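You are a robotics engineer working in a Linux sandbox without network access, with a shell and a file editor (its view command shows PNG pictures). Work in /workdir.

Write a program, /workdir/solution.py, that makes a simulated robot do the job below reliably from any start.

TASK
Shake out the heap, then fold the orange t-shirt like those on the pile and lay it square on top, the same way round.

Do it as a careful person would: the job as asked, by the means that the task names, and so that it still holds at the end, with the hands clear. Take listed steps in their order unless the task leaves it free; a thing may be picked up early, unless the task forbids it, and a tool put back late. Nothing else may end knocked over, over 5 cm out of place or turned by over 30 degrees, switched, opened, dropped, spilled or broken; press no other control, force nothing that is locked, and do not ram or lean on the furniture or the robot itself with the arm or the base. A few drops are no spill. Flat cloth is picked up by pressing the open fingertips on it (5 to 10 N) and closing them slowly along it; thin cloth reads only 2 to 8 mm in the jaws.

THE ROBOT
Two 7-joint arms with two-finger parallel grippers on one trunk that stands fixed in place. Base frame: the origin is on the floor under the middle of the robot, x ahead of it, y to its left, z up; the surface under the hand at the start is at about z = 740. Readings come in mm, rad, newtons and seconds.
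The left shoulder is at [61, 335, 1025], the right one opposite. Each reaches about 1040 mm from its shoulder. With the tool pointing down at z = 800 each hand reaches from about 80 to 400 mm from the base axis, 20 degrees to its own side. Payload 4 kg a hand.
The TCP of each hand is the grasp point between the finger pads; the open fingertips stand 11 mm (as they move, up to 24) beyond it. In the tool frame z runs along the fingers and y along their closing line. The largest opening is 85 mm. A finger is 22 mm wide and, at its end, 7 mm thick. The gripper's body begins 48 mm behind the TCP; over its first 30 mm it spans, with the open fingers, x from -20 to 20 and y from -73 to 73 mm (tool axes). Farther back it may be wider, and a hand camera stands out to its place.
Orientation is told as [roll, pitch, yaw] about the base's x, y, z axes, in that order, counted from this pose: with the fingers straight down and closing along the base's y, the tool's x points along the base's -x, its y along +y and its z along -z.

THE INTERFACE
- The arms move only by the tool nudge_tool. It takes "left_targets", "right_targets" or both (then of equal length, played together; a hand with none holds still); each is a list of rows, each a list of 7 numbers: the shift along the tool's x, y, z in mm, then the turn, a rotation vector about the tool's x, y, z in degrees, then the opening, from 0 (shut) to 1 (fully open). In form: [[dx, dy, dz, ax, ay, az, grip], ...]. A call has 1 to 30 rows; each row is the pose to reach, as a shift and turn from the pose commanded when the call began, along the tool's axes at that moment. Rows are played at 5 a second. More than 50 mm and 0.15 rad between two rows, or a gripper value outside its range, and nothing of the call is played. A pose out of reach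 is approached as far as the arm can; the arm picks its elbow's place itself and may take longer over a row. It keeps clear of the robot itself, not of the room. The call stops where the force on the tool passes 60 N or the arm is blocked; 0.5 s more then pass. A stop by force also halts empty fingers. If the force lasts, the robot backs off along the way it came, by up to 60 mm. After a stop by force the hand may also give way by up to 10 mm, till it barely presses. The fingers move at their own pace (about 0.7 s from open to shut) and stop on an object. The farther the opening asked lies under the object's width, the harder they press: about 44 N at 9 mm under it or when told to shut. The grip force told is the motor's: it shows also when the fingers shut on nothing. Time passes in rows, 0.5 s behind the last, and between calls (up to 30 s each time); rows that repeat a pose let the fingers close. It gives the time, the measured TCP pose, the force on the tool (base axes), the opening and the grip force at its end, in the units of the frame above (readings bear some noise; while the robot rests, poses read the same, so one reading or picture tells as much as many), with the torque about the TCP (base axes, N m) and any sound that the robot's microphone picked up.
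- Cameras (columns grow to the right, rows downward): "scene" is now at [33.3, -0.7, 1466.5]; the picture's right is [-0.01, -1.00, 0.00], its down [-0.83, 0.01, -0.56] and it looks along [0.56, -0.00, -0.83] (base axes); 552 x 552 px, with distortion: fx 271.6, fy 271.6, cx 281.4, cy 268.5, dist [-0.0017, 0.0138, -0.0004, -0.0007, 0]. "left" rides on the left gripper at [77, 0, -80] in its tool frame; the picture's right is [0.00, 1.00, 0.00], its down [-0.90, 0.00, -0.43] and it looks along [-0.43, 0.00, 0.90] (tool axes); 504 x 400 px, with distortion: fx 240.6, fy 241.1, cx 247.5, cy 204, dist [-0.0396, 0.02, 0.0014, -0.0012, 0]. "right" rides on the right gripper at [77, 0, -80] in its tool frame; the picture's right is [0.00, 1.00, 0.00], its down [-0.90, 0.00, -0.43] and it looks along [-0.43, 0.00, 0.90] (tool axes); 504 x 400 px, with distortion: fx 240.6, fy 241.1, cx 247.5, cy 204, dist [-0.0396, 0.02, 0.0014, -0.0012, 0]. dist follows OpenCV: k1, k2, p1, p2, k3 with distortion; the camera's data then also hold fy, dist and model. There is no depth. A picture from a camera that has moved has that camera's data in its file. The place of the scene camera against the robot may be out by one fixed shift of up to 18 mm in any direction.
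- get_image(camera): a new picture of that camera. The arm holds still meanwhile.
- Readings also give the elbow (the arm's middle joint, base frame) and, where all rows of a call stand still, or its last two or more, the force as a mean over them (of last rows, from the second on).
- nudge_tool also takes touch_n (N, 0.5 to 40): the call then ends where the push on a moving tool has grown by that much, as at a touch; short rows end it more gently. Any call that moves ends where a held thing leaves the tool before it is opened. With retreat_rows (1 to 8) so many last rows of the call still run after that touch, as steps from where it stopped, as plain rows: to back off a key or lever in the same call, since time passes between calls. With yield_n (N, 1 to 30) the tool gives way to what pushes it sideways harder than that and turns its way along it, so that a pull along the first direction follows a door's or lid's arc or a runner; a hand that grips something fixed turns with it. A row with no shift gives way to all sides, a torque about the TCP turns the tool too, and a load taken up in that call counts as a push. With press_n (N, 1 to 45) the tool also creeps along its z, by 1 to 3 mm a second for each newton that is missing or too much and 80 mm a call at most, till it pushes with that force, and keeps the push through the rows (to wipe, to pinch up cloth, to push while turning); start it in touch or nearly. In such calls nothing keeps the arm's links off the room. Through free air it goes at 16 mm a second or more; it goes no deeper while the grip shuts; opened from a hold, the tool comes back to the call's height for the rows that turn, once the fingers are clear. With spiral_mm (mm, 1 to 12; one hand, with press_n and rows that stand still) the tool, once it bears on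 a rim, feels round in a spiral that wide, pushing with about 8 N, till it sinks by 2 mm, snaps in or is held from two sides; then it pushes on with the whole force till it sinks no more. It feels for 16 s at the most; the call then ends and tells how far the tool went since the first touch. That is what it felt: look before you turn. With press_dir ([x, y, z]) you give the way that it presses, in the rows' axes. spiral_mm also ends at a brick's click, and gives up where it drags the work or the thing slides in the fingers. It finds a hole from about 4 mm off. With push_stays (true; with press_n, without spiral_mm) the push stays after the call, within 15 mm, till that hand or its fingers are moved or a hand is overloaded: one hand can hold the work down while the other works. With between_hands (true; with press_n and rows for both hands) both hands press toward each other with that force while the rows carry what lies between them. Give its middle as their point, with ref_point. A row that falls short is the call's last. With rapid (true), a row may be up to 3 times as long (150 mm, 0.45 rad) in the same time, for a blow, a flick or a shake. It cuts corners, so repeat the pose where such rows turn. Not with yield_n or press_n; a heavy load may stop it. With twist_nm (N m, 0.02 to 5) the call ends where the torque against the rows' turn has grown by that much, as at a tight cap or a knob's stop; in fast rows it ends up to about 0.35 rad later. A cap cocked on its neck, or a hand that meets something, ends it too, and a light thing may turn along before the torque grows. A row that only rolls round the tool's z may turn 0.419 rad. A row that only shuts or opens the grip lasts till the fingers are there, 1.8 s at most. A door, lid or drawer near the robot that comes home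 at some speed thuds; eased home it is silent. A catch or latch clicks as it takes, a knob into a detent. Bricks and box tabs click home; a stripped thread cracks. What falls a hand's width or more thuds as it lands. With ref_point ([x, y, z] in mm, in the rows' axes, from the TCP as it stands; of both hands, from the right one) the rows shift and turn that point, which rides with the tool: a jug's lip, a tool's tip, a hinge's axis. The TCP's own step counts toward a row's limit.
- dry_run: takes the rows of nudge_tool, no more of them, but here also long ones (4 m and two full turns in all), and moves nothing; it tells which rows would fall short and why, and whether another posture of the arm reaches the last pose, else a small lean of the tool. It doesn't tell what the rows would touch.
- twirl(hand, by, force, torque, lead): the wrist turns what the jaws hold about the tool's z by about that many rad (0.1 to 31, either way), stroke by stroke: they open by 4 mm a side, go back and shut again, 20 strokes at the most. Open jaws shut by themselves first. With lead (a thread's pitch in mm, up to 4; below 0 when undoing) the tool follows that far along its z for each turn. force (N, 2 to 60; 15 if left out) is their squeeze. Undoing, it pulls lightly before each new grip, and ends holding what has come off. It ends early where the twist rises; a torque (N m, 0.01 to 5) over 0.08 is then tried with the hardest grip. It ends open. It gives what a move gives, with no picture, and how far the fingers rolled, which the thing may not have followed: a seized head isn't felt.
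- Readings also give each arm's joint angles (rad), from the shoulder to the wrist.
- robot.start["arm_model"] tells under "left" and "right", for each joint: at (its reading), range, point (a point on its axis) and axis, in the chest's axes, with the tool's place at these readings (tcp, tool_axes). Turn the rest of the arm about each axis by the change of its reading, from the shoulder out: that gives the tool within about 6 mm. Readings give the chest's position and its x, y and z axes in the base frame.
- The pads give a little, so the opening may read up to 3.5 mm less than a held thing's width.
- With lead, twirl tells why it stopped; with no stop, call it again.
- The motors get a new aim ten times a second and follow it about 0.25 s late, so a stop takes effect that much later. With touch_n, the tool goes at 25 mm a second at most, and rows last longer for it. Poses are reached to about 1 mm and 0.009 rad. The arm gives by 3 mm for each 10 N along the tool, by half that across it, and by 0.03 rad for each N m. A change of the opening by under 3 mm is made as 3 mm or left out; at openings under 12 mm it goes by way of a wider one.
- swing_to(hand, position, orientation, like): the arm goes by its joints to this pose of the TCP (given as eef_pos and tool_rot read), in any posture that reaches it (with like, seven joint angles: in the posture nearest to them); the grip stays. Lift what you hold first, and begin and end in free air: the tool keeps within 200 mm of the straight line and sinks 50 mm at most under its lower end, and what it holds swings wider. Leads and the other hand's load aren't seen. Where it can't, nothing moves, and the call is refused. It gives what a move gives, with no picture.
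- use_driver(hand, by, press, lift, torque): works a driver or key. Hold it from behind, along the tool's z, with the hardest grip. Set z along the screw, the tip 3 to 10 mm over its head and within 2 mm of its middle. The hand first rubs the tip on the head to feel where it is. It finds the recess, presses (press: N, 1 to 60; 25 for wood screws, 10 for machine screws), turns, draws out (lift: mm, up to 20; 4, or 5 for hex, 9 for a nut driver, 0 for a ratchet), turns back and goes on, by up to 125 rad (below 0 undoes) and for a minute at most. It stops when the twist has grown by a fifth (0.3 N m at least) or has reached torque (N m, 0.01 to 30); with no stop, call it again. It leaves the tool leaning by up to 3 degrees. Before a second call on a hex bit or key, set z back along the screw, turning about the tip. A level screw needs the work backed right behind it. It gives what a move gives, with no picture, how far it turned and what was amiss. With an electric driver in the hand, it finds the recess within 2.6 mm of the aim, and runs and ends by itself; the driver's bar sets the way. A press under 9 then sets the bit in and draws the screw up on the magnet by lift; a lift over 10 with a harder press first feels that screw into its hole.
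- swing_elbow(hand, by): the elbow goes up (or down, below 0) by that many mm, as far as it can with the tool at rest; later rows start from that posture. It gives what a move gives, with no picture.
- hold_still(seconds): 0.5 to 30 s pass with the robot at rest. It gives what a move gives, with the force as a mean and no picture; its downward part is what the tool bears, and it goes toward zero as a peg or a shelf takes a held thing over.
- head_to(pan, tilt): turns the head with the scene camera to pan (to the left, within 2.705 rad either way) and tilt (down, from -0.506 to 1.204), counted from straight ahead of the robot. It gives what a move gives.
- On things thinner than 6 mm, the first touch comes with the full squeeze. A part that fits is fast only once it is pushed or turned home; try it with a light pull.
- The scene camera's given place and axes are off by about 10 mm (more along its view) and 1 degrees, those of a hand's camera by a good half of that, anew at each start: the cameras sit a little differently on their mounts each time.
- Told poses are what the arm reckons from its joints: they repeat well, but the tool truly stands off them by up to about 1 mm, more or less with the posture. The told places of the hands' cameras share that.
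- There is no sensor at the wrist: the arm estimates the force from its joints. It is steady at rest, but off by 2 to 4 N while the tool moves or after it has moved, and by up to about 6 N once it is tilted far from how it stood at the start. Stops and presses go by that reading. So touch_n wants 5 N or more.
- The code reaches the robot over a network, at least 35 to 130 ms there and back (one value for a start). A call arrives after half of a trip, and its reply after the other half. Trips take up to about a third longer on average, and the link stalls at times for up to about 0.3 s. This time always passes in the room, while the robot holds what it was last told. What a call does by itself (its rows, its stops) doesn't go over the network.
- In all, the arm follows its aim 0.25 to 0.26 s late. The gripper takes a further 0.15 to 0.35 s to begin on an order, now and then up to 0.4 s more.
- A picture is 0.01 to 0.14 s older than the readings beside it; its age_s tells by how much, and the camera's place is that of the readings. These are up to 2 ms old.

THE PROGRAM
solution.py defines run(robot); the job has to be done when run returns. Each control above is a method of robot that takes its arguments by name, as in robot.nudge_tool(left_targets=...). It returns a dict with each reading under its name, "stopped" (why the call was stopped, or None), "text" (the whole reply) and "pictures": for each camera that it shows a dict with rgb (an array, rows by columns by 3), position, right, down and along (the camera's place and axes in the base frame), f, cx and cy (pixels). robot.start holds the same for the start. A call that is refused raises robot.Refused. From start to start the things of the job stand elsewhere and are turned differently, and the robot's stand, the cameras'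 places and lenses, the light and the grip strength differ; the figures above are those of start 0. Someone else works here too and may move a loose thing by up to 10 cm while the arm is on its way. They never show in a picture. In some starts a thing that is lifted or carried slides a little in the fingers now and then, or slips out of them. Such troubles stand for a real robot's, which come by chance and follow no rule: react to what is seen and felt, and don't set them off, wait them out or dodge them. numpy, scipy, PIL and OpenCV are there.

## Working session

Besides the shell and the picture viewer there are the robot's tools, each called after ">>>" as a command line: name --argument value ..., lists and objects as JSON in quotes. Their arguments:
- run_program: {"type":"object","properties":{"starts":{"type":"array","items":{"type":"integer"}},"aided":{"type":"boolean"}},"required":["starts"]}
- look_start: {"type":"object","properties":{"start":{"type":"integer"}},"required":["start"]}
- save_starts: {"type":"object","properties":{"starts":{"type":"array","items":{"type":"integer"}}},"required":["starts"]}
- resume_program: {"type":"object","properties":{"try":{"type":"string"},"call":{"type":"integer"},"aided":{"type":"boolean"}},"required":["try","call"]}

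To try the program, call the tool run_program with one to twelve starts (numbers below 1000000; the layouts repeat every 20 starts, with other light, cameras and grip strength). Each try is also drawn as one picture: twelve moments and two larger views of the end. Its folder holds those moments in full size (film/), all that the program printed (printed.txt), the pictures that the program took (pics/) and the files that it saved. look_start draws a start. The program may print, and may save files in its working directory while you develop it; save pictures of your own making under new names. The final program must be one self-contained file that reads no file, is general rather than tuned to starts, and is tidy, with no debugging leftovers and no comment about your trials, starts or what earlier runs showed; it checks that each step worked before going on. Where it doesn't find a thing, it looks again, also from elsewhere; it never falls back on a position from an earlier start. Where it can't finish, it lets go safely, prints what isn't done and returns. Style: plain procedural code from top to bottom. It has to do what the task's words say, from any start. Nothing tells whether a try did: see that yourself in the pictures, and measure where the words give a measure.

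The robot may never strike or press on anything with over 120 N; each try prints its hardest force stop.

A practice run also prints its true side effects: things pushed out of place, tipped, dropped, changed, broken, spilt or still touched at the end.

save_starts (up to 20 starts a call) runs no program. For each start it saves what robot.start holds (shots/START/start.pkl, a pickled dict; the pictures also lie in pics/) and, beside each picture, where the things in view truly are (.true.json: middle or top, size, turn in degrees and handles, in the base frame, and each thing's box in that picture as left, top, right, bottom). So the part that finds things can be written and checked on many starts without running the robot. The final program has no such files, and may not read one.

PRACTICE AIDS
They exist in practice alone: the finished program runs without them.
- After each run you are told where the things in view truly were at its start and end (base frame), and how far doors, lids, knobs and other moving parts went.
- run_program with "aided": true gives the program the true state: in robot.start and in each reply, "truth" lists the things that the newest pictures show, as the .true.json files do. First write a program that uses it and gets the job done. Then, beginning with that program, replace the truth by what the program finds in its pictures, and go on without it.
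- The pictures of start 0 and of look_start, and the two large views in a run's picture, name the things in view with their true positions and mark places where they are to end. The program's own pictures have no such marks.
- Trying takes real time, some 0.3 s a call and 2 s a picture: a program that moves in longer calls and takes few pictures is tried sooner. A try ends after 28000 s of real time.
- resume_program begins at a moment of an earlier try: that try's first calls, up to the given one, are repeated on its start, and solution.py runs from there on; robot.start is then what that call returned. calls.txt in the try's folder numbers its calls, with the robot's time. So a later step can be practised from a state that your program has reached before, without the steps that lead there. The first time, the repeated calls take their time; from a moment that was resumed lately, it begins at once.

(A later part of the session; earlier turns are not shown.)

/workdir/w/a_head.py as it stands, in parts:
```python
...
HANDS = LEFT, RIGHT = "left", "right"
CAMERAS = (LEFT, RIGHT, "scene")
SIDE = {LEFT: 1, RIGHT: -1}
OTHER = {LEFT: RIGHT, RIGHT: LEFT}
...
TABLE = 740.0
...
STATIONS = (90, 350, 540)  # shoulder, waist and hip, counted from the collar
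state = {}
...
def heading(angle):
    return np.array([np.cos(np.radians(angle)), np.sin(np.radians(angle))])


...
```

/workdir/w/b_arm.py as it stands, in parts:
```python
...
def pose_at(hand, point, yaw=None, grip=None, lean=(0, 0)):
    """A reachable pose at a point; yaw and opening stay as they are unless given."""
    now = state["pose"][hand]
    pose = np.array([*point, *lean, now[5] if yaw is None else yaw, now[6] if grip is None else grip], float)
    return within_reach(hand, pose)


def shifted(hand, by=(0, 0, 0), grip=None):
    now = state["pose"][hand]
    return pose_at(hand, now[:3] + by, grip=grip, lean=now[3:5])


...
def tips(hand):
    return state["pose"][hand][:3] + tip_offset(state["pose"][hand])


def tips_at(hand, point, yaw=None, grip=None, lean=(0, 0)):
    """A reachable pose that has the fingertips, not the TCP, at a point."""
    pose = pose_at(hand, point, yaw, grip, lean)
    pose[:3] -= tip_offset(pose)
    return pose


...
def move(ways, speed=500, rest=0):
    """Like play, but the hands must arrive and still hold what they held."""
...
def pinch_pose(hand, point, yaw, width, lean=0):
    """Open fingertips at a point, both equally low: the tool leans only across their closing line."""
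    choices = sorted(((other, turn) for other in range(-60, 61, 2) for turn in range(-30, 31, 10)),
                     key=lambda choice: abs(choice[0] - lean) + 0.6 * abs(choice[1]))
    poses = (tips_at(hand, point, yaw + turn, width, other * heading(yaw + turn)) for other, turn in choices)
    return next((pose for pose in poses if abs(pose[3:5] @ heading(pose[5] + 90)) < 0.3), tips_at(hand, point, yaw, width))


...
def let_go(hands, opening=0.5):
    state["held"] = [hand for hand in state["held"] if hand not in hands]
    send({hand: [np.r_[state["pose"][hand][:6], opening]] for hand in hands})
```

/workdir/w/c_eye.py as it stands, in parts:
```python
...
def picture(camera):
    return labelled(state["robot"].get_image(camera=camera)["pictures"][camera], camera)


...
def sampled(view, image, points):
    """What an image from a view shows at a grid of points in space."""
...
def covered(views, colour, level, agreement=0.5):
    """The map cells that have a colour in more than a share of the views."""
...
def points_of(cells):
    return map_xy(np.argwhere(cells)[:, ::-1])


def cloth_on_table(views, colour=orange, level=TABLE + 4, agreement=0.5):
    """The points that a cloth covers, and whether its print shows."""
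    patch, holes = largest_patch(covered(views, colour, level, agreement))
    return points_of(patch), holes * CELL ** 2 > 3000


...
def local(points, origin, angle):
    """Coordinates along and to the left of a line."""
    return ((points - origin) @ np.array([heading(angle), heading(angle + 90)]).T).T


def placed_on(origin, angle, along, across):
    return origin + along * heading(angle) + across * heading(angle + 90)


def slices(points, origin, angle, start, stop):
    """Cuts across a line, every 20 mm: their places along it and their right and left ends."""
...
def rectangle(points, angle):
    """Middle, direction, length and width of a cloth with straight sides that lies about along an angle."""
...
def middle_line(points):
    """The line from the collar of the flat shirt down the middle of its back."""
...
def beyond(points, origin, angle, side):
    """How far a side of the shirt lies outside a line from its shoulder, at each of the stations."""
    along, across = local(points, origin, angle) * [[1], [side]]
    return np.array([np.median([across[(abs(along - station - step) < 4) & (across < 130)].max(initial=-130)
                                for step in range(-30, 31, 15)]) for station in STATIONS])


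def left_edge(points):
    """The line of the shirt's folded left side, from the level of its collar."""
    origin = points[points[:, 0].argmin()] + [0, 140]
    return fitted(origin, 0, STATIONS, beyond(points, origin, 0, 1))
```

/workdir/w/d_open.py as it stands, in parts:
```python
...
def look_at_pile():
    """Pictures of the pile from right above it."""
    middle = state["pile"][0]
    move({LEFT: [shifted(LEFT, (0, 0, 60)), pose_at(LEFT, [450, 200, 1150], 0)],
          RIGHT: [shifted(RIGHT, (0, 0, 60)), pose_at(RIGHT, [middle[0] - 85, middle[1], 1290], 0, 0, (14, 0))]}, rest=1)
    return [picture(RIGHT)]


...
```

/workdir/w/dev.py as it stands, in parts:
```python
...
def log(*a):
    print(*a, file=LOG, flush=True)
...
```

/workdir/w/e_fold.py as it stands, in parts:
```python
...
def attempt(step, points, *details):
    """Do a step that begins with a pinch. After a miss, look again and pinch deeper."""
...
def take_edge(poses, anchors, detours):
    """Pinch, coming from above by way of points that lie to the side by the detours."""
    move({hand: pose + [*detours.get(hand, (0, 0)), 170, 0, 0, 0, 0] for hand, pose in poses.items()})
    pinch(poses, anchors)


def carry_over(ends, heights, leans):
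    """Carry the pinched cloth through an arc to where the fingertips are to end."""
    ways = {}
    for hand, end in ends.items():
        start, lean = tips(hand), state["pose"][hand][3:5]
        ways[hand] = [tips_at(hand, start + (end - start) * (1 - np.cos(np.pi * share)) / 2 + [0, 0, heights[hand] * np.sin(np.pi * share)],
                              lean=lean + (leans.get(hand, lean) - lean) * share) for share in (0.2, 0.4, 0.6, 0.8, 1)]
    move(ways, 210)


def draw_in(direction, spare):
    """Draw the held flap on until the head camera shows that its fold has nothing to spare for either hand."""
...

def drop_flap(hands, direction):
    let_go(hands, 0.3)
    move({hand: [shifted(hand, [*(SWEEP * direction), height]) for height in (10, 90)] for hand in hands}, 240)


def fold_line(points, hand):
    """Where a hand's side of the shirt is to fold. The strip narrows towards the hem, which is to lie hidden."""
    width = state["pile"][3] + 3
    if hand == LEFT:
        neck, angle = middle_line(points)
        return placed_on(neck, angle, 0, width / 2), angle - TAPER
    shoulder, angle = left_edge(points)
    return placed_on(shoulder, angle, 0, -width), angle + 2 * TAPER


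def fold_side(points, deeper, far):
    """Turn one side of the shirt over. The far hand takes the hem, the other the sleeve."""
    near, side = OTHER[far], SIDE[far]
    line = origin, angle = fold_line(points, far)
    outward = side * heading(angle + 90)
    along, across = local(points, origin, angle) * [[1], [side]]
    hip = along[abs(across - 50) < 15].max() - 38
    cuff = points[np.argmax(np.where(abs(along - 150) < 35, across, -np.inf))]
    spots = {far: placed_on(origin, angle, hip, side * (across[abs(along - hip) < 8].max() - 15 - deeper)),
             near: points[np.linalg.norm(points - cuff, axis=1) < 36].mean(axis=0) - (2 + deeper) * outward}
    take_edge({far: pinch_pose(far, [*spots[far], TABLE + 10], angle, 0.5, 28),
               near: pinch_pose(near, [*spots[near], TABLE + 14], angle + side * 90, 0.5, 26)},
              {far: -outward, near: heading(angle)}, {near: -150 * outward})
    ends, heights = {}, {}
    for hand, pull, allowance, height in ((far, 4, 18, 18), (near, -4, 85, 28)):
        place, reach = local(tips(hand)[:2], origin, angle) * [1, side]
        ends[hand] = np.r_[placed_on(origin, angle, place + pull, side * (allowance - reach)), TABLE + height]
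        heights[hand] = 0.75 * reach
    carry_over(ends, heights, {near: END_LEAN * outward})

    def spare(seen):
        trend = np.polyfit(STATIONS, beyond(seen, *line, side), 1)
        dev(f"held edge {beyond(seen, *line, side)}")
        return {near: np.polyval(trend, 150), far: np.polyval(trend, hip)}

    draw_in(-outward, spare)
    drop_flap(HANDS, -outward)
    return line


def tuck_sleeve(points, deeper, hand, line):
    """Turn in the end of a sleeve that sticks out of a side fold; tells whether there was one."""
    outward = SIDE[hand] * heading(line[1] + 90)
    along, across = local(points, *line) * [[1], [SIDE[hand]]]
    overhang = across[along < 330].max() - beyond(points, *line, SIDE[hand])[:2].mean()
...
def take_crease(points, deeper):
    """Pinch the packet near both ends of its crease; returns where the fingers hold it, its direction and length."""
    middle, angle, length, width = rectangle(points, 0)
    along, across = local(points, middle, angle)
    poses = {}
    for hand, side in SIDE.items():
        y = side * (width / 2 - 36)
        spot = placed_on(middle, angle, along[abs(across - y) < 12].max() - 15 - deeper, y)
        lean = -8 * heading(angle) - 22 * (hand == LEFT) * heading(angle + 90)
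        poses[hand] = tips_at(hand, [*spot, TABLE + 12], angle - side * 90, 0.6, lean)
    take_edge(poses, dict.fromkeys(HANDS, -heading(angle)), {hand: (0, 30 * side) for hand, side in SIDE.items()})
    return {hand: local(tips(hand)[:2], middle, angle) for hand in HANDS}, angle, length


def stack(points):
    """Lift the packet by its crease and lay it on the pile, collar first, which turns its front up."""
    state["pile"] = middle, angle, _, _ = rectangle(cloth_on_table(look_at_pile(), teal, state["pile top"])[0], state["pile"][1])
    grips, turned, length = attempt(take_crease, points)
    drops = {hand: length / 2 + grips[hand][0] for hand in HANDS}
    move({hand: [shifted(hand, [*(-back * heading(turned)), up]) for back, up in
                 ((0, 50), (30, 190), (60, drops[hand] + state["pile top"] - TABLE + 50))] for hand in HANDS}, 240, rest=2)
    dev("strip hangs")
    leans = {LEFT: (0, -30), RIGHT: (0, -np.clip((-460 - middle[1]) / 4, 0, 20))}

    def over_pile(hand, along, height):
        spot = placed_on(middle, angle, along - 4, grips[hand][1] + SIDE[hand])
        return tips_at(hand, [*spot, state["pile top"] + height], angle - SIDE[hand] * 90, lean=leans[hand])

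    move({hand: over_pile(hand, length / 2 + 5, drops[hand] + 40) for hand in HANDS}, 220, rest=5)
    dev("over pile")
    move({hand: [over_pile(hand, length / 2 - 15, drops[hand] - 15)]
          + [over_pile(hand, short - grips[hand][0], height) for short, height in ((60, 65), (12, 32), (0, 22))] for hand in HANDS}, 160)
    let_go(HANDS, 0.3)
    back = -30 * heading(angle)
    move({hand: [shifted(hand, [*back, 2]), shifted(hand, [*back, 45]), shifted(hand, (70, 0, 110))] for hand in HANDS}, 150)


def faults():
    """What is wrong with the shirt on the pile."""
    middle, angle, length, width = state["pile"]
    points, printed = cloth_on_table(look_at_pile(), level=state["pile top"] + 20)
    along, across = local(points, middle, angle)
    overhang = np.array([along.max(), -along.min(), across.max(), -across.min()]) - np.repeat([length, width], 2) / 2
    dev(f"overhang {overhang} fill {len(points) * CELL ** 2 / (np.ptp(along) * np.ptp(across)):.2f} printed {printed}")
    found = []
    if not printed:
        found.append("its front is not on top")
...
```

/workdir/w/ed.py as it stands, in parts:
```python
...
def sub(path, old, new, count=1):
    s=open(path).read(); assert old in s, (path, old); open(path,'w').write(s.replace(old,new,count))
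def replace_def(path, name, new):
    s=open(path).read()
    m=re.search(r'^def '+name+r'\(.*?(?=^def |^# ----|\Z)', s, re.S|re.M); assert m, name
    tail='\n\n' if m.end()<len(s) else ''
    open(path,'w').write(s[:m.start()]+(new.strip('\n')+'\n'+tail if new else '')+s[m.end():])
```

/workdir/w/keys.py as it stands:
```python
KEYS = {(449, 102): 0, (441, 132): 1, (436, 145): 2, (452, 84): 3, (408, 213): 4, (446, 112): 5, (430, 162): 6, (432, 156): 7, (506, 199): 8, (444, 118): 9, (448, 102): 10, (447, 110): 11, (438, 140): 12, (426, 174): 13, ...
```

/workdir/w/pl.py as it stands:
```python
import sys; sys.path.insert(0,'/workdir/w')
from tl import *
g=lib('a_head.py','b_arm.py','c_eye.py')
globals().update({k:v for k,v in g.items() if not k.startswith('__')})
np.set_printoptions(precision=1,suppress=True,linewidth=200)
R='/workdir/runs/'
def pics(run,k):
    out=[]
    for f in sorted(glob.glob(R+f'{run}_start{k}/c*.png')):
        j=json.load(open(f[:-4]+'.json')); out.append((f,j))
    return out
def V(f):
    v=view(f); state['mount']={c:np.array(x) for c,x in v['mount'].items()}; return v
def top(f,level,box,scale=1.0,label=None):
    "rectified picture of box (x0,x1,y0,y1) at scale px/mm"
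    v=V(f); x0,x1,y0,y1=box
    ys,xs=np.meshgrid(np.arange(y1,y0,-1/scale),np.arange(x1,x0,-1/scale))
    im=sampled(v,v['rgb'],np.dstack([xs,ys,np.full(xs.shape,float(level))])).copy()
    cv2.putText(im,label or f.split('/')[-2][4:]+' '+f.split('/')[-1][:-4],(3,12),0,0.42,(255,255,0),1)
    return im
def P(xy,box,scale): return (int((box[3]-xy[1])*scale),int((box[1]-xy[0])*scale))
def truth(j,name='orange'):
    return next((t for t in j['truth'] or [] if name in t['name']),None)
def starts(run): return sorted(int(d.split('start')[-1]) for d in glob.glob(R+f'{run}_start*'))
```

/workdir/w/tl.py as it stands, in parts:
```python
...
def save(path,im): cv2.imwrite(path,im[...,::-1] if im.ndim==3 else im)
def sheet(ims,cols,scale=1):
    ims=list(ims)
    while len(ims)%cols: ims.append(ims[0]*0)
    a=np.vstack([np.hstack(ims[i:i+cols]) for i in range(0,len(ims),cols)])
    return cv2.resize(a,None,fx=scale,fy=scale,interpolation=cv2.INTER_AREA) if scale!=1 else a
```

View /workdir/w/tmp/o.png

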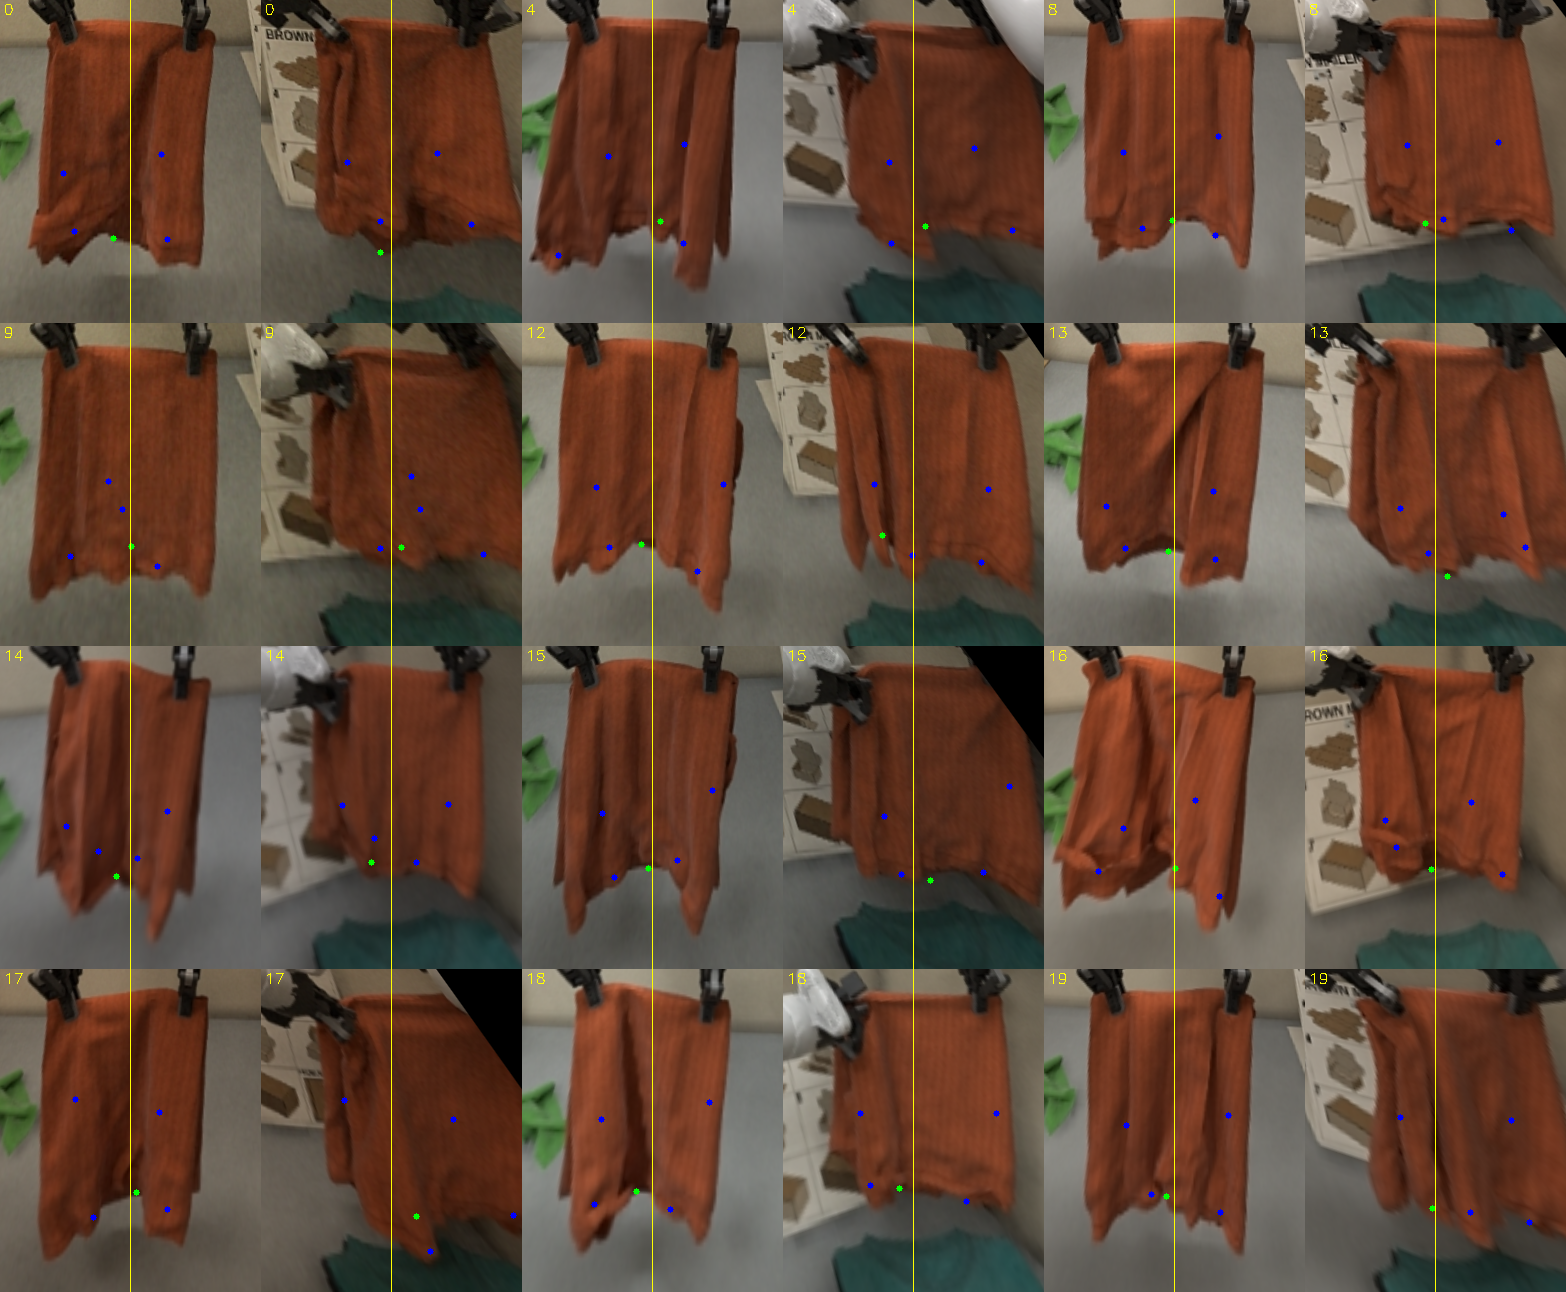

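```bash
cd /workdir/w; cat > tmp/r6.py <<'E'
import sys; sys.path.insert(0,'/workdir/w')
from pl import *
run=sys.argv[1]; ks=[int(a) for a in sys.argv[2:]] or starts(run)
ims=[]
for k in ks:
    A=pics(run,k)
    F=[f for f,j in A if j['who'][-2:]==['faults','look_at_pile']]
    S=[f for f,j in A if j['who'][-1:]==['faults'] and 'scene' in f]
    t=[truth(jj,'teal') for _,jj in A if truth(jj,'teal')][-1]; c=np.array(t['centre'][:2]); a=t['yaw']+90
    out=f'{k:2d}'
    for f,lv in ((F[-1],790),(S[-1],785)):
        p=points_of(covered([V(f)],orange,lv)); al,ac=local(p,c,a)
        out+=' | '+str([int(ac[(abs(al-s)<6)&(ac<220)].max(initial=-99)) for s in (-120,-60,0,60,90,120)])
    print(out)
    v=V(S[-1]); sc=0.7
    u,w=np.meshgrid(np.arange(260,-260,-1/sc),np.arange(260,-260,-1/sc))
    xy=c+w[...,None]*heading(a)+u[...,None]*heading(a+90)
    im=sampled(v,v['rgb'],np.dstack([xy,np.full(u.shape,785.)])).copy()
    Q=lambda al,ac:(int((260-ac)*sc),int((260-al)*sc))
    cv2.rectangle(im,Q(178,137),Q(-178,-137),(255,255,0),1)
    ims.append(im)
save('/workdir/w/tmp/o.png',sheet(ims,4))
E
python tmp/r6.py 010
```

```text
 0 | [134, 132, 132, 133, 129, 127] | [121, 124, 125, 127, 124, 124]
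 4 | [127, 130, 137, 134, 126, 95] | [123, 130, 137, 130, 122, 113]
 8 | [136, 127, 133, 121, 115, 113] | [127, 121, 126, 115, 107, 105]
 9 | [137, 136, 133, 130, 127, 123] | [133, 130, 129, 128, 123, 119]
12 | [136, 137, 137, 141, 139, 139] | [135, 139, 139, 137, 136, 136]
13 | [138, 136, 134, 136, 133, 127] | [124, 123, 122, 126, 127, 124]
14 | [117, 122, 121, 121, 119, 121] | [113, 117, 117, 119, 117, 118]
15 | [134, 130, 132, 134, 133, 130] | [116, 116, 118, 122, 125, 120]
16 | [140, 137, 134, 127, 123, 119] | [129, 127, 122, 118, 117, 113]
17 | [121, 114, 110, 112, 102, 100] | [124, 120, 112, 109, 94, 95]
18 | [123, 127, 131, 131, 127, 127] | [114, 117, 116, 116, 115, 119]
19 | [122, 123, 120, 117, 110, 113] | [121, 122, 119, 111, 99, 99]
```

View /workdir/w/tmp/o.png

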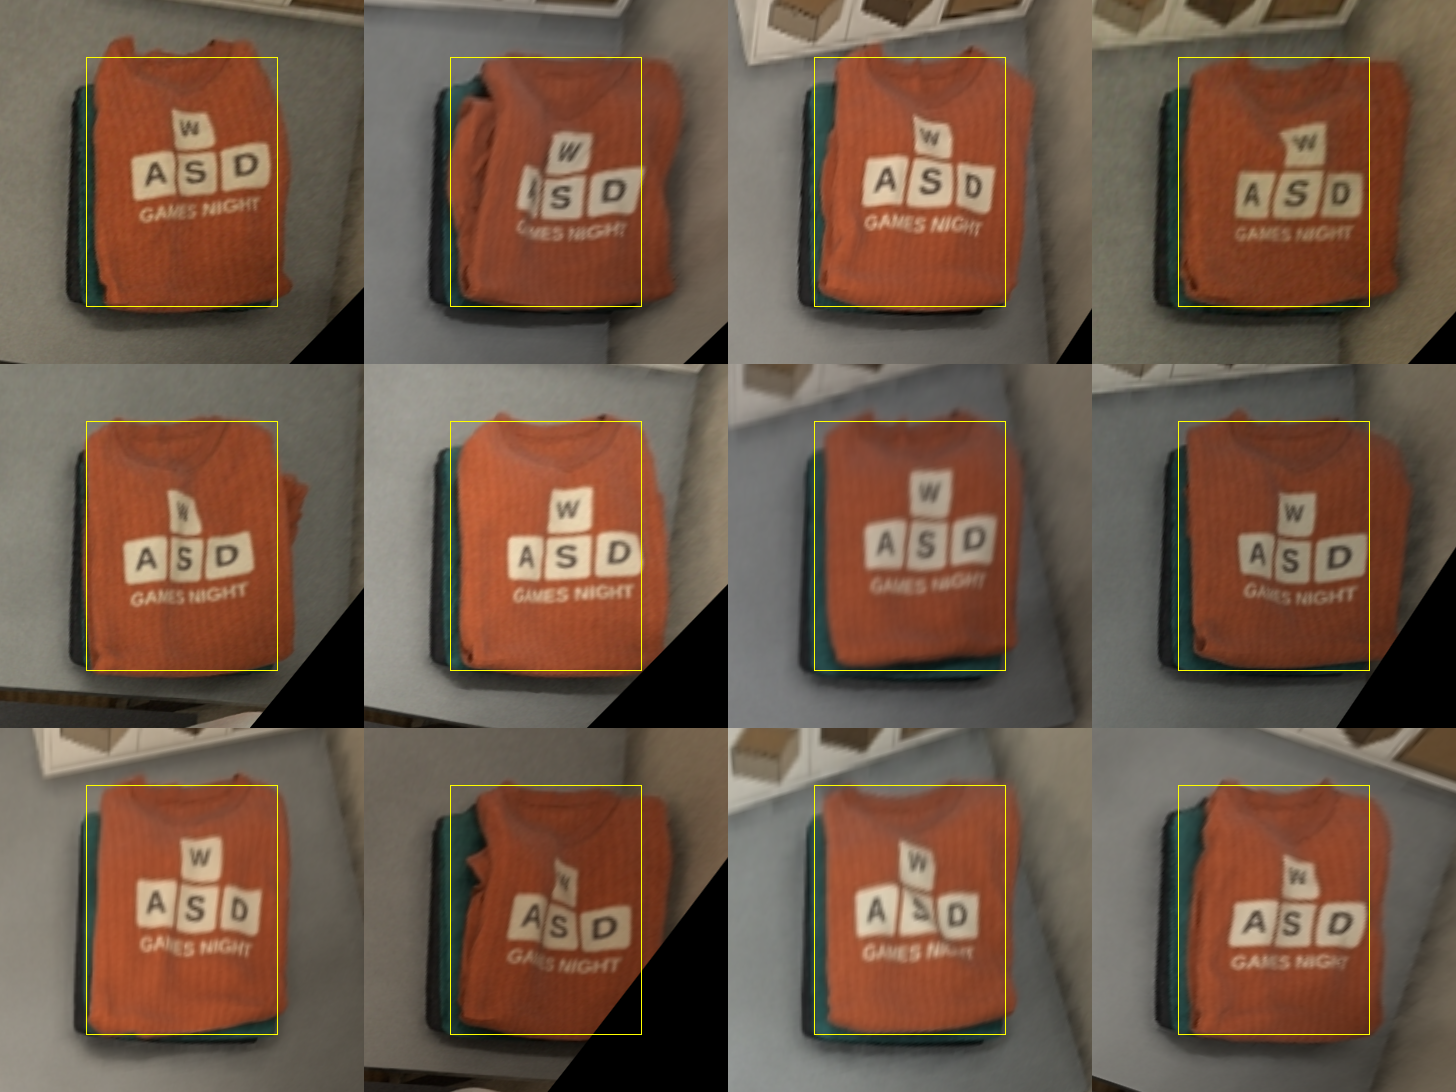

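```bash
cd /workdir/w; mkdir -p old/010; cp [a-e]_*.py v1.py dev.py old/010/; cat ed.py; cat > tmp/p1.py <<'E'
import sys; sys.path.insert(0,'/workdir/w')
from ed import *
F='/workdir/w/e_fold.py'
replace_def(F,'fold_line','''def fold_line(points, hand):
    """Where a hand's side of the shirt is to fold. The strip narrows towards the hem, which is to lie hidden."""
    width = state["pile"][3] + WIDER
    if hand == LEFT:
        neck, angle = middle_line(points)
        return placed_on(neck, angle, 0, width / 2), angle - TAPER
    shoulder, angle = left_edge(points)
    return placed_on(shoulder, angle, 0, -width), angle + 2 * TAPER
''')
replace_def(F,'fold_side','''def fold_side(points, deeper, far):
    """Turn one side of the shirt over. The far hand takes the hem, the other the sleeve."""
    near, side = OTHER[far], SIDE[far]
    SLEEVE, BITE, END_LEAN, SWEEP = VARIANT[far]
    line = origin, angle = fold_line(points, far)
    outward = side * heading(angle + 90)
    along, across = local(points, origin, angle) * [[1], [side]]
    hip = along[abs(across - 50) < 15].max() - 38

    def on_edge(place, inset):
        return placed_on(origin, angle, place, side * (across[abs(along - place) < 8].max() - inset - deeper))

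    move({far: pose_at(far, [430, side * 480, 1200], 0)})
    take_edge({near: pinch_pose(near, [*on_edge(SLEEVE, BITE - 21), TABLE + 16], angle + side * 10, 0.5)}, {near: -outward}, {})
    move({near: tips_at(near, tips(near) + [*(-6 * outward), 22], lean=28 * outward)})
    dev("sleeve " + near)
    take_edge({far: pinch_pose(far, [*on_edge(hip, 15), TABLE + 10], angle, 0.5, 28)}, {far: -outward}, {})
    ends, heights = {}, {}
    for hand, pull, allowance, height in ((far, 4, 18, 18), (near, -4, 40, 32)):
        place, reach = local(tips(hand)[:2], origin, angle) * [1, side]
        ends[hand] = np.r_[placed_on(origin, angle, place + pull, side * (allowance - reach)), TABLE + height]
        heights[hand] = 0.75 * reach
    carry_over(ends, heights, {near: END_LEAN * outward}, {near: angle})

    def spare(seen):
        trend = np.polyfit(STATIONS, beyond(seen, *line, side), 1)
        dev(f"held edge {beyond(seen, *line, side)}")
        return {near: np.polyval(trend, SLEEVE), far: np.polyval(trend, hip)}

    draw_in(-outward, spare)
    dev("sleeve " + near)
    drop_flap(HANDS, -outward, SWEEP)
    return line
''')
replace_def(F,'carry_over','''def carry_over(ends, heights, leans, yaws={}):
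    """Carry the pinched cloth through an arc to where the fingertips are to end."""
    ways = {}
    for hand, end in ends.items():
        start, lean, yaw = tips(hand), state["pose"][hand][3:5], state["pose"][hand][5]
        ways[hand] = [tips_at(hand, start + (end - start) * (1 - np.cos(np.pi * share)) / 2 + [0, 0, heights[hand] * np.sin(np.pi * share)],
                              yaw + (yaws.get(hand, yaw) - yaw) * share,
                              lean=lean + (leans.get(hand, lean) - lean) * share) for share in (0.2, 0.4, 0.6, 0.8, 1)]
    move(ways, 210)
''')
replace_def(F,'drop_flap','''def drop_flap(hands, direction, sweep=15):
    let_go(hands, 0.3)
    move({hand: [shifted(hand, [*(sweep * direction), height]) for height in (10, 90)] for hand in hands}, 240)
''')
sub(F,'''        lean = -8 * heading(angle) - 22 * (hand == LEFT) * heading(angle + 90)''','''        lean = -8 * heading(angle) + CREASE_LEAN[hand] * heading(angle + 90)''')
sub(F,'''along[abs(across - y) < 12].max() - 15 - deeper, y)''','''along[abs(across - y) < 12].max() - CREASE_BITE + 25 - deeper, y)''')
replace_def(F,'stack','''def stack(points):
    """Lift the packet by its crease and lay it on the pile, collar first, which turns its front up."""
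    state["pile"] = middle, angle, _, _ = rectangle(cloth_on_table(look_at_pile(), teal, state["pile top"])[0], state["pile"][1])
    grips, turned, length, width = attempt(take_crease, points)
    drops = {hand: length / 2 + grips[hand][0] for hand in HANDS}
    move({hand: [shifted(hand, [*(-back * heading(turned)), up]) for back, up in
                 ((0, 50), (30, 190), (60, drops[hand] + state["pile top"] - TABLE + 55))] for hand in HANDS}, 240, rest=2)
    dev("strip hangs")

    def laying(hand, skew):
        stops = [(length / 2 + 5, skew, drops[hand] + 45), (length / 2 - 15, skew, drops[hand] - 15),
                 (60 - grips[hand][0], skew / 8, 65), (12 - grips[hand][0], 0, 32), (-grips[hand][0], 0, 22)]
        return [tips_at(hand, [*placed_on(middle, angle, along - 4, grips[hand][1] + SIDE[hand] + aside + 3), state["pile top"] + height],
                        angle - SIDE[hand] * 90, lean=(0, -58 if hand == LEFT else -18)) for along, aside, height in stops]

    skew = 0
    for last in (False, False, True):
        move({hand: laying(hand, skew)[0] for hand in HANDS}, 220, rest=5)
        dev("over pile")
        move({hand: laying(hand, skew)[1:] for hand in HANDS}, 160)
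        along, across = local(points_of(covered([picture("scene")], orange, state["pile top"] + 13)), middle, angle)
        edge = [across[(abs(along - station) < 6) & (across < 200)].max(initial=0) for station in range(60, 131, 14)]
        short = width / 2 - 3 - np.median(edge)
        dev(f"laid skew {skew:.0f} edge {np.round(edge)} width {width:.0f} short {short:.0f}")
        if last or not 6 < abs(short) < 50:
            break
        move({hand: laying(hand, skew)[-2:0:-1] for hand in HANDS}, 200)
        skew += 1.2 * short
    let_go(HANDS, 0.3)
    back = -30 * heading(angle)
    move({hand: [shifted(hand, [*back, 2]), shifted(hand, [*back, 45]), shifted(hand, (70, 0, 110))] for hand in HANDS}, 150)
''')
sub(F,'''    return {hand: local(tips(hand)[:2], middle, angle) for hand in HANDS}, angle, length
''','''    _, right, left = slices(points, middle, angle, -130, -60)
    return {hand: local(tips(hand)[:2], middle, angle) for hand in HANDS}, angle, length, np.median(left - right)
''')
E
python tmp/p1.py
cat > v1.py <<'E'

TRACED = "wake_up calibrate look_at_pile survey shake take_heap take_end take_lowest hold_up take_apex lay_towards take_hem lay_sideways lay_away fold_line fold_side draw_in tuck_sleeve fold_across take_crease stack faults pinch unpinch let_go find_hem lies_flat rectangle cloth_on_table step_back"
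TIME_CAP, ROUNDS, STRAIGHT = 330, 1, 60
LAY, TAPER, WIDER = (215, 22, 350, 875), 1.7, 22
def dev(what):
    log("  DEV", what)
    for c in {"strip hangs": ["scene"], "over pile": ["scene"], "sleeve left": ["left"], "sleeve right": ["right"]}.get(what, []):
        picture(c)
    if what.startswith("overhang"):
        print(what)
        c = state["pile"][0]
        move({LEFT: pose_at(LEFT, [c[0], c[1] + 380, 930], -90, 0, (0, -60)), RIGHT: pose_at(RIGHT, [c[0] - 60, c[1], 1150], 0, 0, (12, 0))})
        for c in CAMERAS: picture(c)
def vary(robot):
    global VARIANT, CREASE_LEAN, CREASE_BITE
    k = KEYS.get(tuple(np.round(robot.start["left_eef_pos"][:2]).astype(int)), -1)
    n = {1: 0, 2: 1, 3: 2, 4: 3, 5: 4, 6: 5, 7: 6, 10: 7, 11: 8, 12: 9, 15: 10, 17: 11}.get(k, 0)
    VARIANT = {}
    for i, hand in enumerate(HANDS):
        m = (n + 5 * i) % 16 if n < 11 else 3 * i
        VARIANT[hand] = ((135, 175)[m % 2], (24, 38)[m // 2 % 2], (28, 50)[m // 4 % 2], (12, 35)[(m // 8 + m) % 2])
    CREASE_LEAN = ({LEFT: -45, RIGHT: -12}, {LEFT: -22, RIGHT: 0})[n // 3 % 2]
    CREASE_BITE = (40, 30)[n % 2]
    print("variant", k, VARIANT, CREASE_LEAN, CREASE_BITE); log("variant", k, VARIANT, CREASE_LEAN, CREASE_BITE)
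E
./mk a_head.py b_arm.py c_eye.py d_open.py e_fold.py keys.py v1.py dev.py; python tmp/f7.py 010 17; cut -c1-220 tmp/log.txt | grep -v "shot\|  <\|DEV"
```

```text
import re
def sub(path, old, new, count=1):
    s=open(path).read(); assert old in s, (path, old); open(path,'w').write(s.replace(old,new,count))
def replace_def(path, name, new):
    s=open(path).read()
    m=re.search(r'^def '+name+r'\(.*?(?=^def |^# ----|\Z)', s, re.S|re.M); assert m, name
    tail='\n\n' if m.end()<len(s) else ''
    open(path,'w').write(s[:m.start()]+(new.strip('\n')+'\n'+tail if new else '')+s[m.end():])
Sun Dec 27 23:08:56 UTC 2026
variant -1 {'left': (135, 24, 28, 12), 'right': (175, 24, 50, 35)} {'left': -45, 'right': -12} 40
overhang [ 9.1  8.5 -4.1 20.7] fill 0.87 printed True
[]
variant -1 {'left': (135, 24, 28, 12), 'right': (175, 24, 50, 35)} {'left': -45, 'right': -12} 40
#1 [7|0]  |l [430, 400, 1220, 1, 0, 0] F[0, 0, 0] o85.0 g0 |r [416, -197, 1081, 0, 0, 180] F[0, 0, 0] o85.0 g0 swing_to J[-0.2,0.2,0.0] [-0.4,0.3,-1.1]
#2 [14|0]  |l [430, 400, 1220, 1, 0, 0] F[0, 0, 0] o85.0 g0 |r [430, -300, 1220, 1, 0, 360] F[0, 0, 0] o85.0 g0 swing_to J[-0.2,0.2,0.0] [0.1,0.2,0.0]
#3 [15.7|0] survey |l [480, 225, 1280, 25, 0, 0] F[0, 0, 0] o3.2 g0 |r [480, -75, 1280, 25, 0, 0] F[0, 0, 0] o3.2 g0 rows 5 J[0.1,0.0,-0.2] [0.5,0.2,-0.3]
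  > fold_side(<77741 pts [ 232. -200.]..[926. 352.]>, 0, left)
#6 [17.0|0] fold_side |l [430, 480, 1200, 0, 0, 0] F[0, 0, 0] o3.2 g0 rows 3 J[-0.3,0.2,0.1] [0.5,0.2,-0.3]
#7 [18.9|0] fold_side |r [385, 344, 950, 18, 2, 6] F[0, 0, 0] o42.5 g0 rows 6 J[-0.3,0.2,0.1] [1.2,1.3,-0.2]
  > pinch({right: [385.2 343.8 779.7  17.9   2.    6.3   0.5]}, {right: [-0.1 -1. ]})
#8 [20.6|0] pinch<fold_side |r [385, 344, 780, 18, 2, 6] F[0, 0, 0] o42.5 g0 rows 5 J[-0.3,0.2,0.1] [1.1,1.3,-0.5]
#9 [23.3|0] pinch<fold_side |r [388, 323, 780, 18, 2, 6] F[0, 0, 0] o3.2 g0 rows 10 J[-0.3,0.2,0.1] [1.1,1.2,-0.5]
#10 [24.6|0] fold_side |r [387, 306, 799, 2, 28, 6] F[0, 0, 0] o3.2 g0 rows 3 J[-0.3,0.2,0.1] [0.6,1.1,-0.8]
#12 [26.5|0] fold_side |l [873, 287, 944, 28, -2, -4] F[0, 0, 0] o42.5 g0 rows 6 J[0.1,1.0,0.0] [0.6,1.1,-0.8]
  > pinch({left: [873.2 286.6 774.2  27.9  -1.8  -3.7   0.5]}, {left: [-0.1 -1. ]})
#13 [28.0|0] pinch<fold_side |l [873, 287, 774, 28, -2, -4] F[0, 0, 0] o42.5 g0 rows 4 J[0.1,1.2,0.0] [0.6,1.1,-0.8]
#14 [30.7|0] pinch<fold_side |l [872, 266, 774, 28, -2, -4] F[0, 0, 0] o3.2 g0 rows 10 J[0.1,1.2,0.0] [0.6,1.1,-0.8]
#15 [32.8|1] fold_side |l [868, 146, 785, 28, -2, -4] F[0, 0, 0] o3.2 g0 |r [371, 169, 796, 2, 28, -4] F[0, 0, 0] o3.2 g0 rows 7 J[0.3,1.2,0.1] [0.4,0.9,-0.7]
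#17 [33.7|1] let_go<fold_side |l [868, 146, 785, 28, -2, -4] F[0, 0, 0] o25.5 g0 |r [371, 169, 796, 2, 28, -4] F[0, 0, 0] o25.5 g0 rows 1 J[0.3,1.2,0.1] [0.4,0.9,-0.7]
#18 [35.0|1] fold_side |l [867, 134, 875, 28, -2, -4] F[0, 0, 0] o25.5 g0 |r [371, 157, 886, 2, 28, -4] F[0, 0, 0] o25.5 g0 rows 3 J[0.3,1.1,0.1] [0.3,0.8,-0.9]
#19 [37.3|1] survey |l [480, 225, 1280, 25, 0, 0] F[0, 0, 0] o3.2 g0 |r [480, -75, 1280, 25, 0, 0] F[0, 0, 0] o3.2 g0 rows 8 J[0.5,0.0,0.2] [0.2,0.4,-1.0]
#20 [44.3|1] survey |l [480, 225, 1280, 25, 0, 0] F[0, 0, 0] o3.2 g0 |r [480, -75, 1280, 25, 0, 0] F[0, 0, 0] o3.2 g0 swing_to J[0.5,0.0,0.2] [0.7,0.2,0.0]
  > fold_side(<60419 pts [ 236. -200.]..[930. 230.]>, 0, right)
#23 [46.0|1] fold_side |r [430, -480, 1200, 0, 0, 0] F[0, 0, 0] o3.2 g0 rows 5 J[0.5,0.0,0.2] [-0.1,0.2,0.4]
#24 [47.9|1] fold_side |l [396, -191, 948, 0, 0, -10] F[0, 0, 0] o42.5 g0 rows 6 J[1.0,0.8,-0.1] [-0.1,0.2,0.4]
  > pinch({left: [ 395.8 -191.   777.6    0.    -0.    -9.7    0.5]}, {left: [-0.  1.]})
#25 [49.4|1] pinch<fold_side |l [396, -191, 778, 0, 0, -10] F[0, 0, 0] o42.5 g0 rows 4 J[1.0,1.0,-0.1] [-0.1,0.2,0.4]
#26 [52.1|1] pinch<fold_side |l [399, -170, 778, 0, 0, -10] F[0, 0, 0] o3.2 g0 rows 10 J[0.9,1.0,-0.1] [-0.1,0.2,0.4]
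#27 [53.4|1] fold_side |l [402, -153, 799, 0, -28, -10] F[0, 0, 0] o3.2 g0 rows 3 J[0.5,0.8,-0.5] [-0.1,0.2,0.4]
#29 [55.5|1] fold_side |r [866, -147, 944, 28, 0, 0] F[0, 0, 0] o42.5 g0 rows 7 J[0.5,0.8,-0.5] [0.4,1.1,0.4]
  > pinch({right: [ 865.8 -147.   774.2   28.     0.1    0.3    0.5]}, {right: [-0.  1.]})
#30 [57.0|1] pinch<fold_side |r [866, -147, 774, 28, 0, 0] F[0, 0, 0] o42.5 g0 rows 4 J[0.5,0.8,-0.5] [0.4,1.2,0.3]
#31 [59.7|1] pinch<fold_side |r [866, -126, 774, 28, 0, 0] F[0, 0, 0] o3.2 g0 rows 10 J[0.5,0.8,-0.5] [0.4,1.2,0.3]
#32 [62.4|1] fold_side |l [394, 26, 792, 0, -50, 0] F[0, 0, 0] o3.2 g0 |r [866, -6, 785, 35, 3, 0] F[0, 0, 0] o3.2 g0 rows 10 J[-0.4,1.2,-1.0] [0.6,1.3,0.4]
#33 [63.5|1] draw_in<fold_side |l [394, 26, 792, 0, -50, 0] F[0, 0, 0] o3.2 g0 |r [866, 2, 785, 35, 3, 0] F[0, 0, 0] o3.2 g0 rows 2 J[-0.4,1.2,-1.0] [0.6,1.3,0.4]
#34 [64.6|1] draw_in<fold_side |l [394, 26, 792, 0, -50, 0] F[0, 0, 0] o3.2 g0 |r [866, 11, 785, 36, 3, 0] F[0, 0, 0] o3.2 g0 rows 2 J[-0.4,1.2,-1.0] [0.6,1.3,0.4]
#35 [65.7|1] draw_in<fold_side |l [394, 26, 792, 0, -50, 0] F[0, 0, 0] o3.2 g0 |r [866, 19, 785, 37, 4, 0] F[0, 0, 0] o3.2 g0 rows 2 J[-0.4,1.2,-1.0] [0.6,1.3,0.4]
#37 [66.6|1] let_go<fold_side |l [394, 26, 792, 0, -50, 0] F[0, 0, 0] o25.5 g0 |r [866, 19, 785, 37, 4, 0] F[0, 0, 0] o25.5 g0 rows 1 J[-0.4,1.2,-1.0] [0.6,1.3,0.4]
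#38 [67.9|1] fold_side |l [394, 61, 882, 0, -50, 0] F[0, 0, 0] o25.5 g0 |r [865, 54, 875, 41, 6, 0] F[0, 0, 0] o25.5 g0 rows 3 J[-0.6,1.0,-1.2] [0.6,1.2,0.5]
#39 [70.2|1] survey |l [480, 225, 1280, 25, 0, 0] F[0, 0, 0] o3.2 g0 |r [480, -75, 1280, 25, 0, 0] F[0, 0, 0] o3.2 g0 rows 8 J[-0.7,0.2,-1.3] [1.1,0.2,0.6]
#40 [77.2|1] survey |l [480, 225, 1280, 25, 0, 0] F[0, 0, 0] o3.2 g0 |r [480, -75, 1280, 25, 0, 0] F[0, 0, 0] o3.2 g0 swing_to J[0.3,0.0,-0.0] [1.1,0.2,0.6]
#41 [84.2|1] survey |l [480, 225, 1280, 25, 0, 0] F[0, 0, 0] o3.2 g0 |r [480, -75, 1280, 25, 0, 0] F[0, 0, 0] o3.2 g0 swing_to J[0.3,0.0,-0.0] [0.7,0.2,0.0]
#44 [86.1|1] fold_across |l [905, 172, 950, 30, -6, -12] F[0, 0, 0] o42.5 g0 |r [897, -34, 950, 36, 12, 18] F[0, 0, 0] o42.5 g0 rows 6 J[0.2,1.2,-0.0] [0.3,1.2,-0.1]
  > pinch({left: [905.3 172.1 780.3  30.4  -6.  -11.7   0.5], right: [897.1 -33.6 779.9  36.   12.2  18.3   0.5]}, {left: [-0. -1.], right: [0. 1.]})
#45 [87.8|2] pinch<fold_across |l [905, 172, 780, 30, -6, -12] F[0, 0, 0] o42.5 g0 |r [897, -34, 780, 36, 12, 18] F[0, 0, 0] o42.5 g0 rows 5 J[0.2,1.3,-0.0] [0.3,1.3,-0.0]
#46 [90.5|2] pinch<fold_across |l [901, 151, 780, 30, -6, -12] F[0, 0, 0] o3.2 g0 |r [890, -13, 780, 36, 12, 18] F[0, 0, 0] o3.2 g0 rows 10 J[0.2,1.3,-0.0] [0.4,1.3,-0.0]
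#47 [95.0|2] fold_across |l [386, 170, 800, 0, -8, -12] F[0, 0, 0] o3.2 g0 |r [385, 0, 800, 0, 8, 18] F[0, 0, 0] o3.2 g0 rows 19 J[0.2,0.5,-0.2] [0.6,0.6,-0.2]
#48 [95.9|2] let_go<fold_across |l [386, 170, 800, 0, -8, -12] F[0, 0, 0] o25.5 g0 |r [385, 0, 800, 0, 8, 18] F[0, 0, 0] o25.5 g0 rows 1 J[0.2,0.5,-0.2] [0.6,0.6,-0.2]
#49 [97.2|2] fold_across |l [371, 170, 890, 0, -8, -12] F[0, 0, 0] o25.5 g0 |r [370, 0, 890, 0, 8, 18] F[0, 0, 0] o25.5 g0 rows 3 J[0.2,0.3,-0.2] [0.6,0.5,-0.2]
#50 [99.3|2] survey |l [480, 225, 1280, 25, 0, 0] F[0, 0, 0] o3.2 g0 |r [480, -75, 1280, 25, 0, 0] F[0, 0, 0] o3.2 g0 rows 7 J[0.2,0.0,-0.2] [0.7,0.2,-0.0]
#53 [101.4|2] look_at_pile<stack |l [450, 200, 1150, 0, 0, 0] F[0, 0, 0] o3.2 g0 |r [328, -544, 1290, 15, -1, 0] F[0, 0, 0] o3.2 g0 rows 7 J[0.2,0.2,-0.2] [-0.0,-0.0,0.8]
      !! ['wall -541'] J [0.2, 0.24, -0.16, 1.25, 0.04, 1.65, -0.36] [-0.03, -0.02, 0.8, 1.11, -0.18, 1.86, 0.77]
#55 [104.1|2] take_crease<stack |l [579, 208, 948, -10, -45, -93] F[0, 0, 0] o51.0 g0 |r [579, -48, 947, -9, -12, 87] F[0, 0, 0] o51.0 g0 rows 10 J[-0.4,0.9,-0.6] [0.6,1.0,0.1]
  > pinch({left: [578.9 177.5 777.6 -10.1 -44.6 -92.7   0.6], right: [579.3 -18.2 777.1  -8.5 -11.6  87.3   0.6]}, {left: [-1.  0.], right: [-1.  0.]})
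#56 [105.6|2] pinch<take_crease |l [579, 177, 778, -10, -45, -93] F[0, 0, 0] o51.0 g0 |r [579, -18, 777, -9, -12, 87] F[0, 0, 0] o51.0 g0 rows 4 J[-0.4,1.1,-0.5] [0.6,1.2,0.1]
#57 [108.3|2] pinch<take_crease |l [553, 179, 778, -10, -45, -93] F[0, 0, 0] o3.2 g0 |r [554, -17, 777, -9, -12, 87] F[0, 0, 0] o3.2 g0 rows 10 J[-0.4,1.1,-0.5] [0.6,1.1,0.1]
#58 [111.4|2] stack |l [494, 181, 1174, -10, -45, -93] F[0, 0, 0] o3.2 g0 |r [494, -14, 1183, 7, 0, 87] F[0, 0, 0] o3.2 g0 rows 12 J[-0.5,0.5,-0.7] [0.7,0.5,0.1]
#59 [116.1|2] stack |l [582, -420, 1145, 8, -70, -87] F[0, 0, 0] o3.2 g0 |r [596, -627, 1163, 0, -18, 93] F[0, 0, 0] o3.2 g0 rows 20 J[0.6,1.0,-0.5] [-0.3,0.7,0.2]
#60 [120.2|2] stack |l [278, -443, 824, 0, -58, -87] F[0, 0, 0] o3.2 g0 |r [280, -646, 828, 0, -18, 93] F[0, 0, 0] o3.2 g0 rows 17 J[0.7,1.3,-0.9] [-0.5,0.4,0.3]
      !! ['wall -551'] J [0.73, 1.26, -0.88, 1.42, -0.47, -0.27, 1.32] [-0.54, 0.44, 0.33, 2.27, 0.33, 0.22, 2.14]
#61 [121.1|2] let_go<stack |l [278, -443, 824, 0, -58, -87] F[0, 0, 0] o25.5 g0 |r [280, -646, 828, 0, -18, 93] F[0, 0, 0] o25.5 g0 rows 1 J[0.7,1.3,-0.9] [-0.5,0.4,0.3]
      !! ['wall -551'] J [0.73, 1.26, -0.88, 1.42, -0.47, -0.27, 1.32] [-0.54, 0.44, 0.33, 2.27, 0.33, 0.22, 2.14]
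#62 [123.4|2] stack |l [348, -443, 934, 0, -58, -87] F[0, 0, 0] o25.5 g0 |r [350, -646, 938, 0, -18, 93] F[0, 0, 0] o25.5 g0 rows 8 J[0.8,1.0,-0.6] [-0.5,0.3,0.2]
      !! ['wall -553'] J [0.76, 1.0, -0.61, 1.28, -0.7, 0.11, 1.3] [-0.47, 0.29, 0.23, 1.97, 0.27, 0.71, 2.13]
#63 [126.7|3] look_at_pile<faults |l [450, 200, 1150, 0, 0, 0] F[0, 0, 0] o25.5 g0 |r [328, -544, 1290, 15, -1, 0] F[0, 0, 0] o3.2 g0 rows 13 J[0.7,0.2,0.5] [-0.5,-0.0,0.3]
      !! ['wall -551'] J [0.67, 0.24, 0.49, 1.27, -0.11, 1.66, -0.21] [-0.51, -0.0, 0.34, 1.1, -0.19, 1.86, 0.77]
#65 [129.6|3] faults |l [413, -164, 930, 0, -60, -90] F[0, 0, 0] o3.2 g0 |r [353, -544, 1150, 12, 0, 0] F[0, 0, 0] o3.2 g0 rows 11 J[0.4,0.7,-0.3] [-0.5,-0.0,0.3]
      !! ['wall -544'] J [0.39, 0.69, -0.26, 1.94, -1.74, 0.69, 2.57] [-0.47, -0.01, 0.28, 1.56, -0.14, 1.44, 0.76]
```

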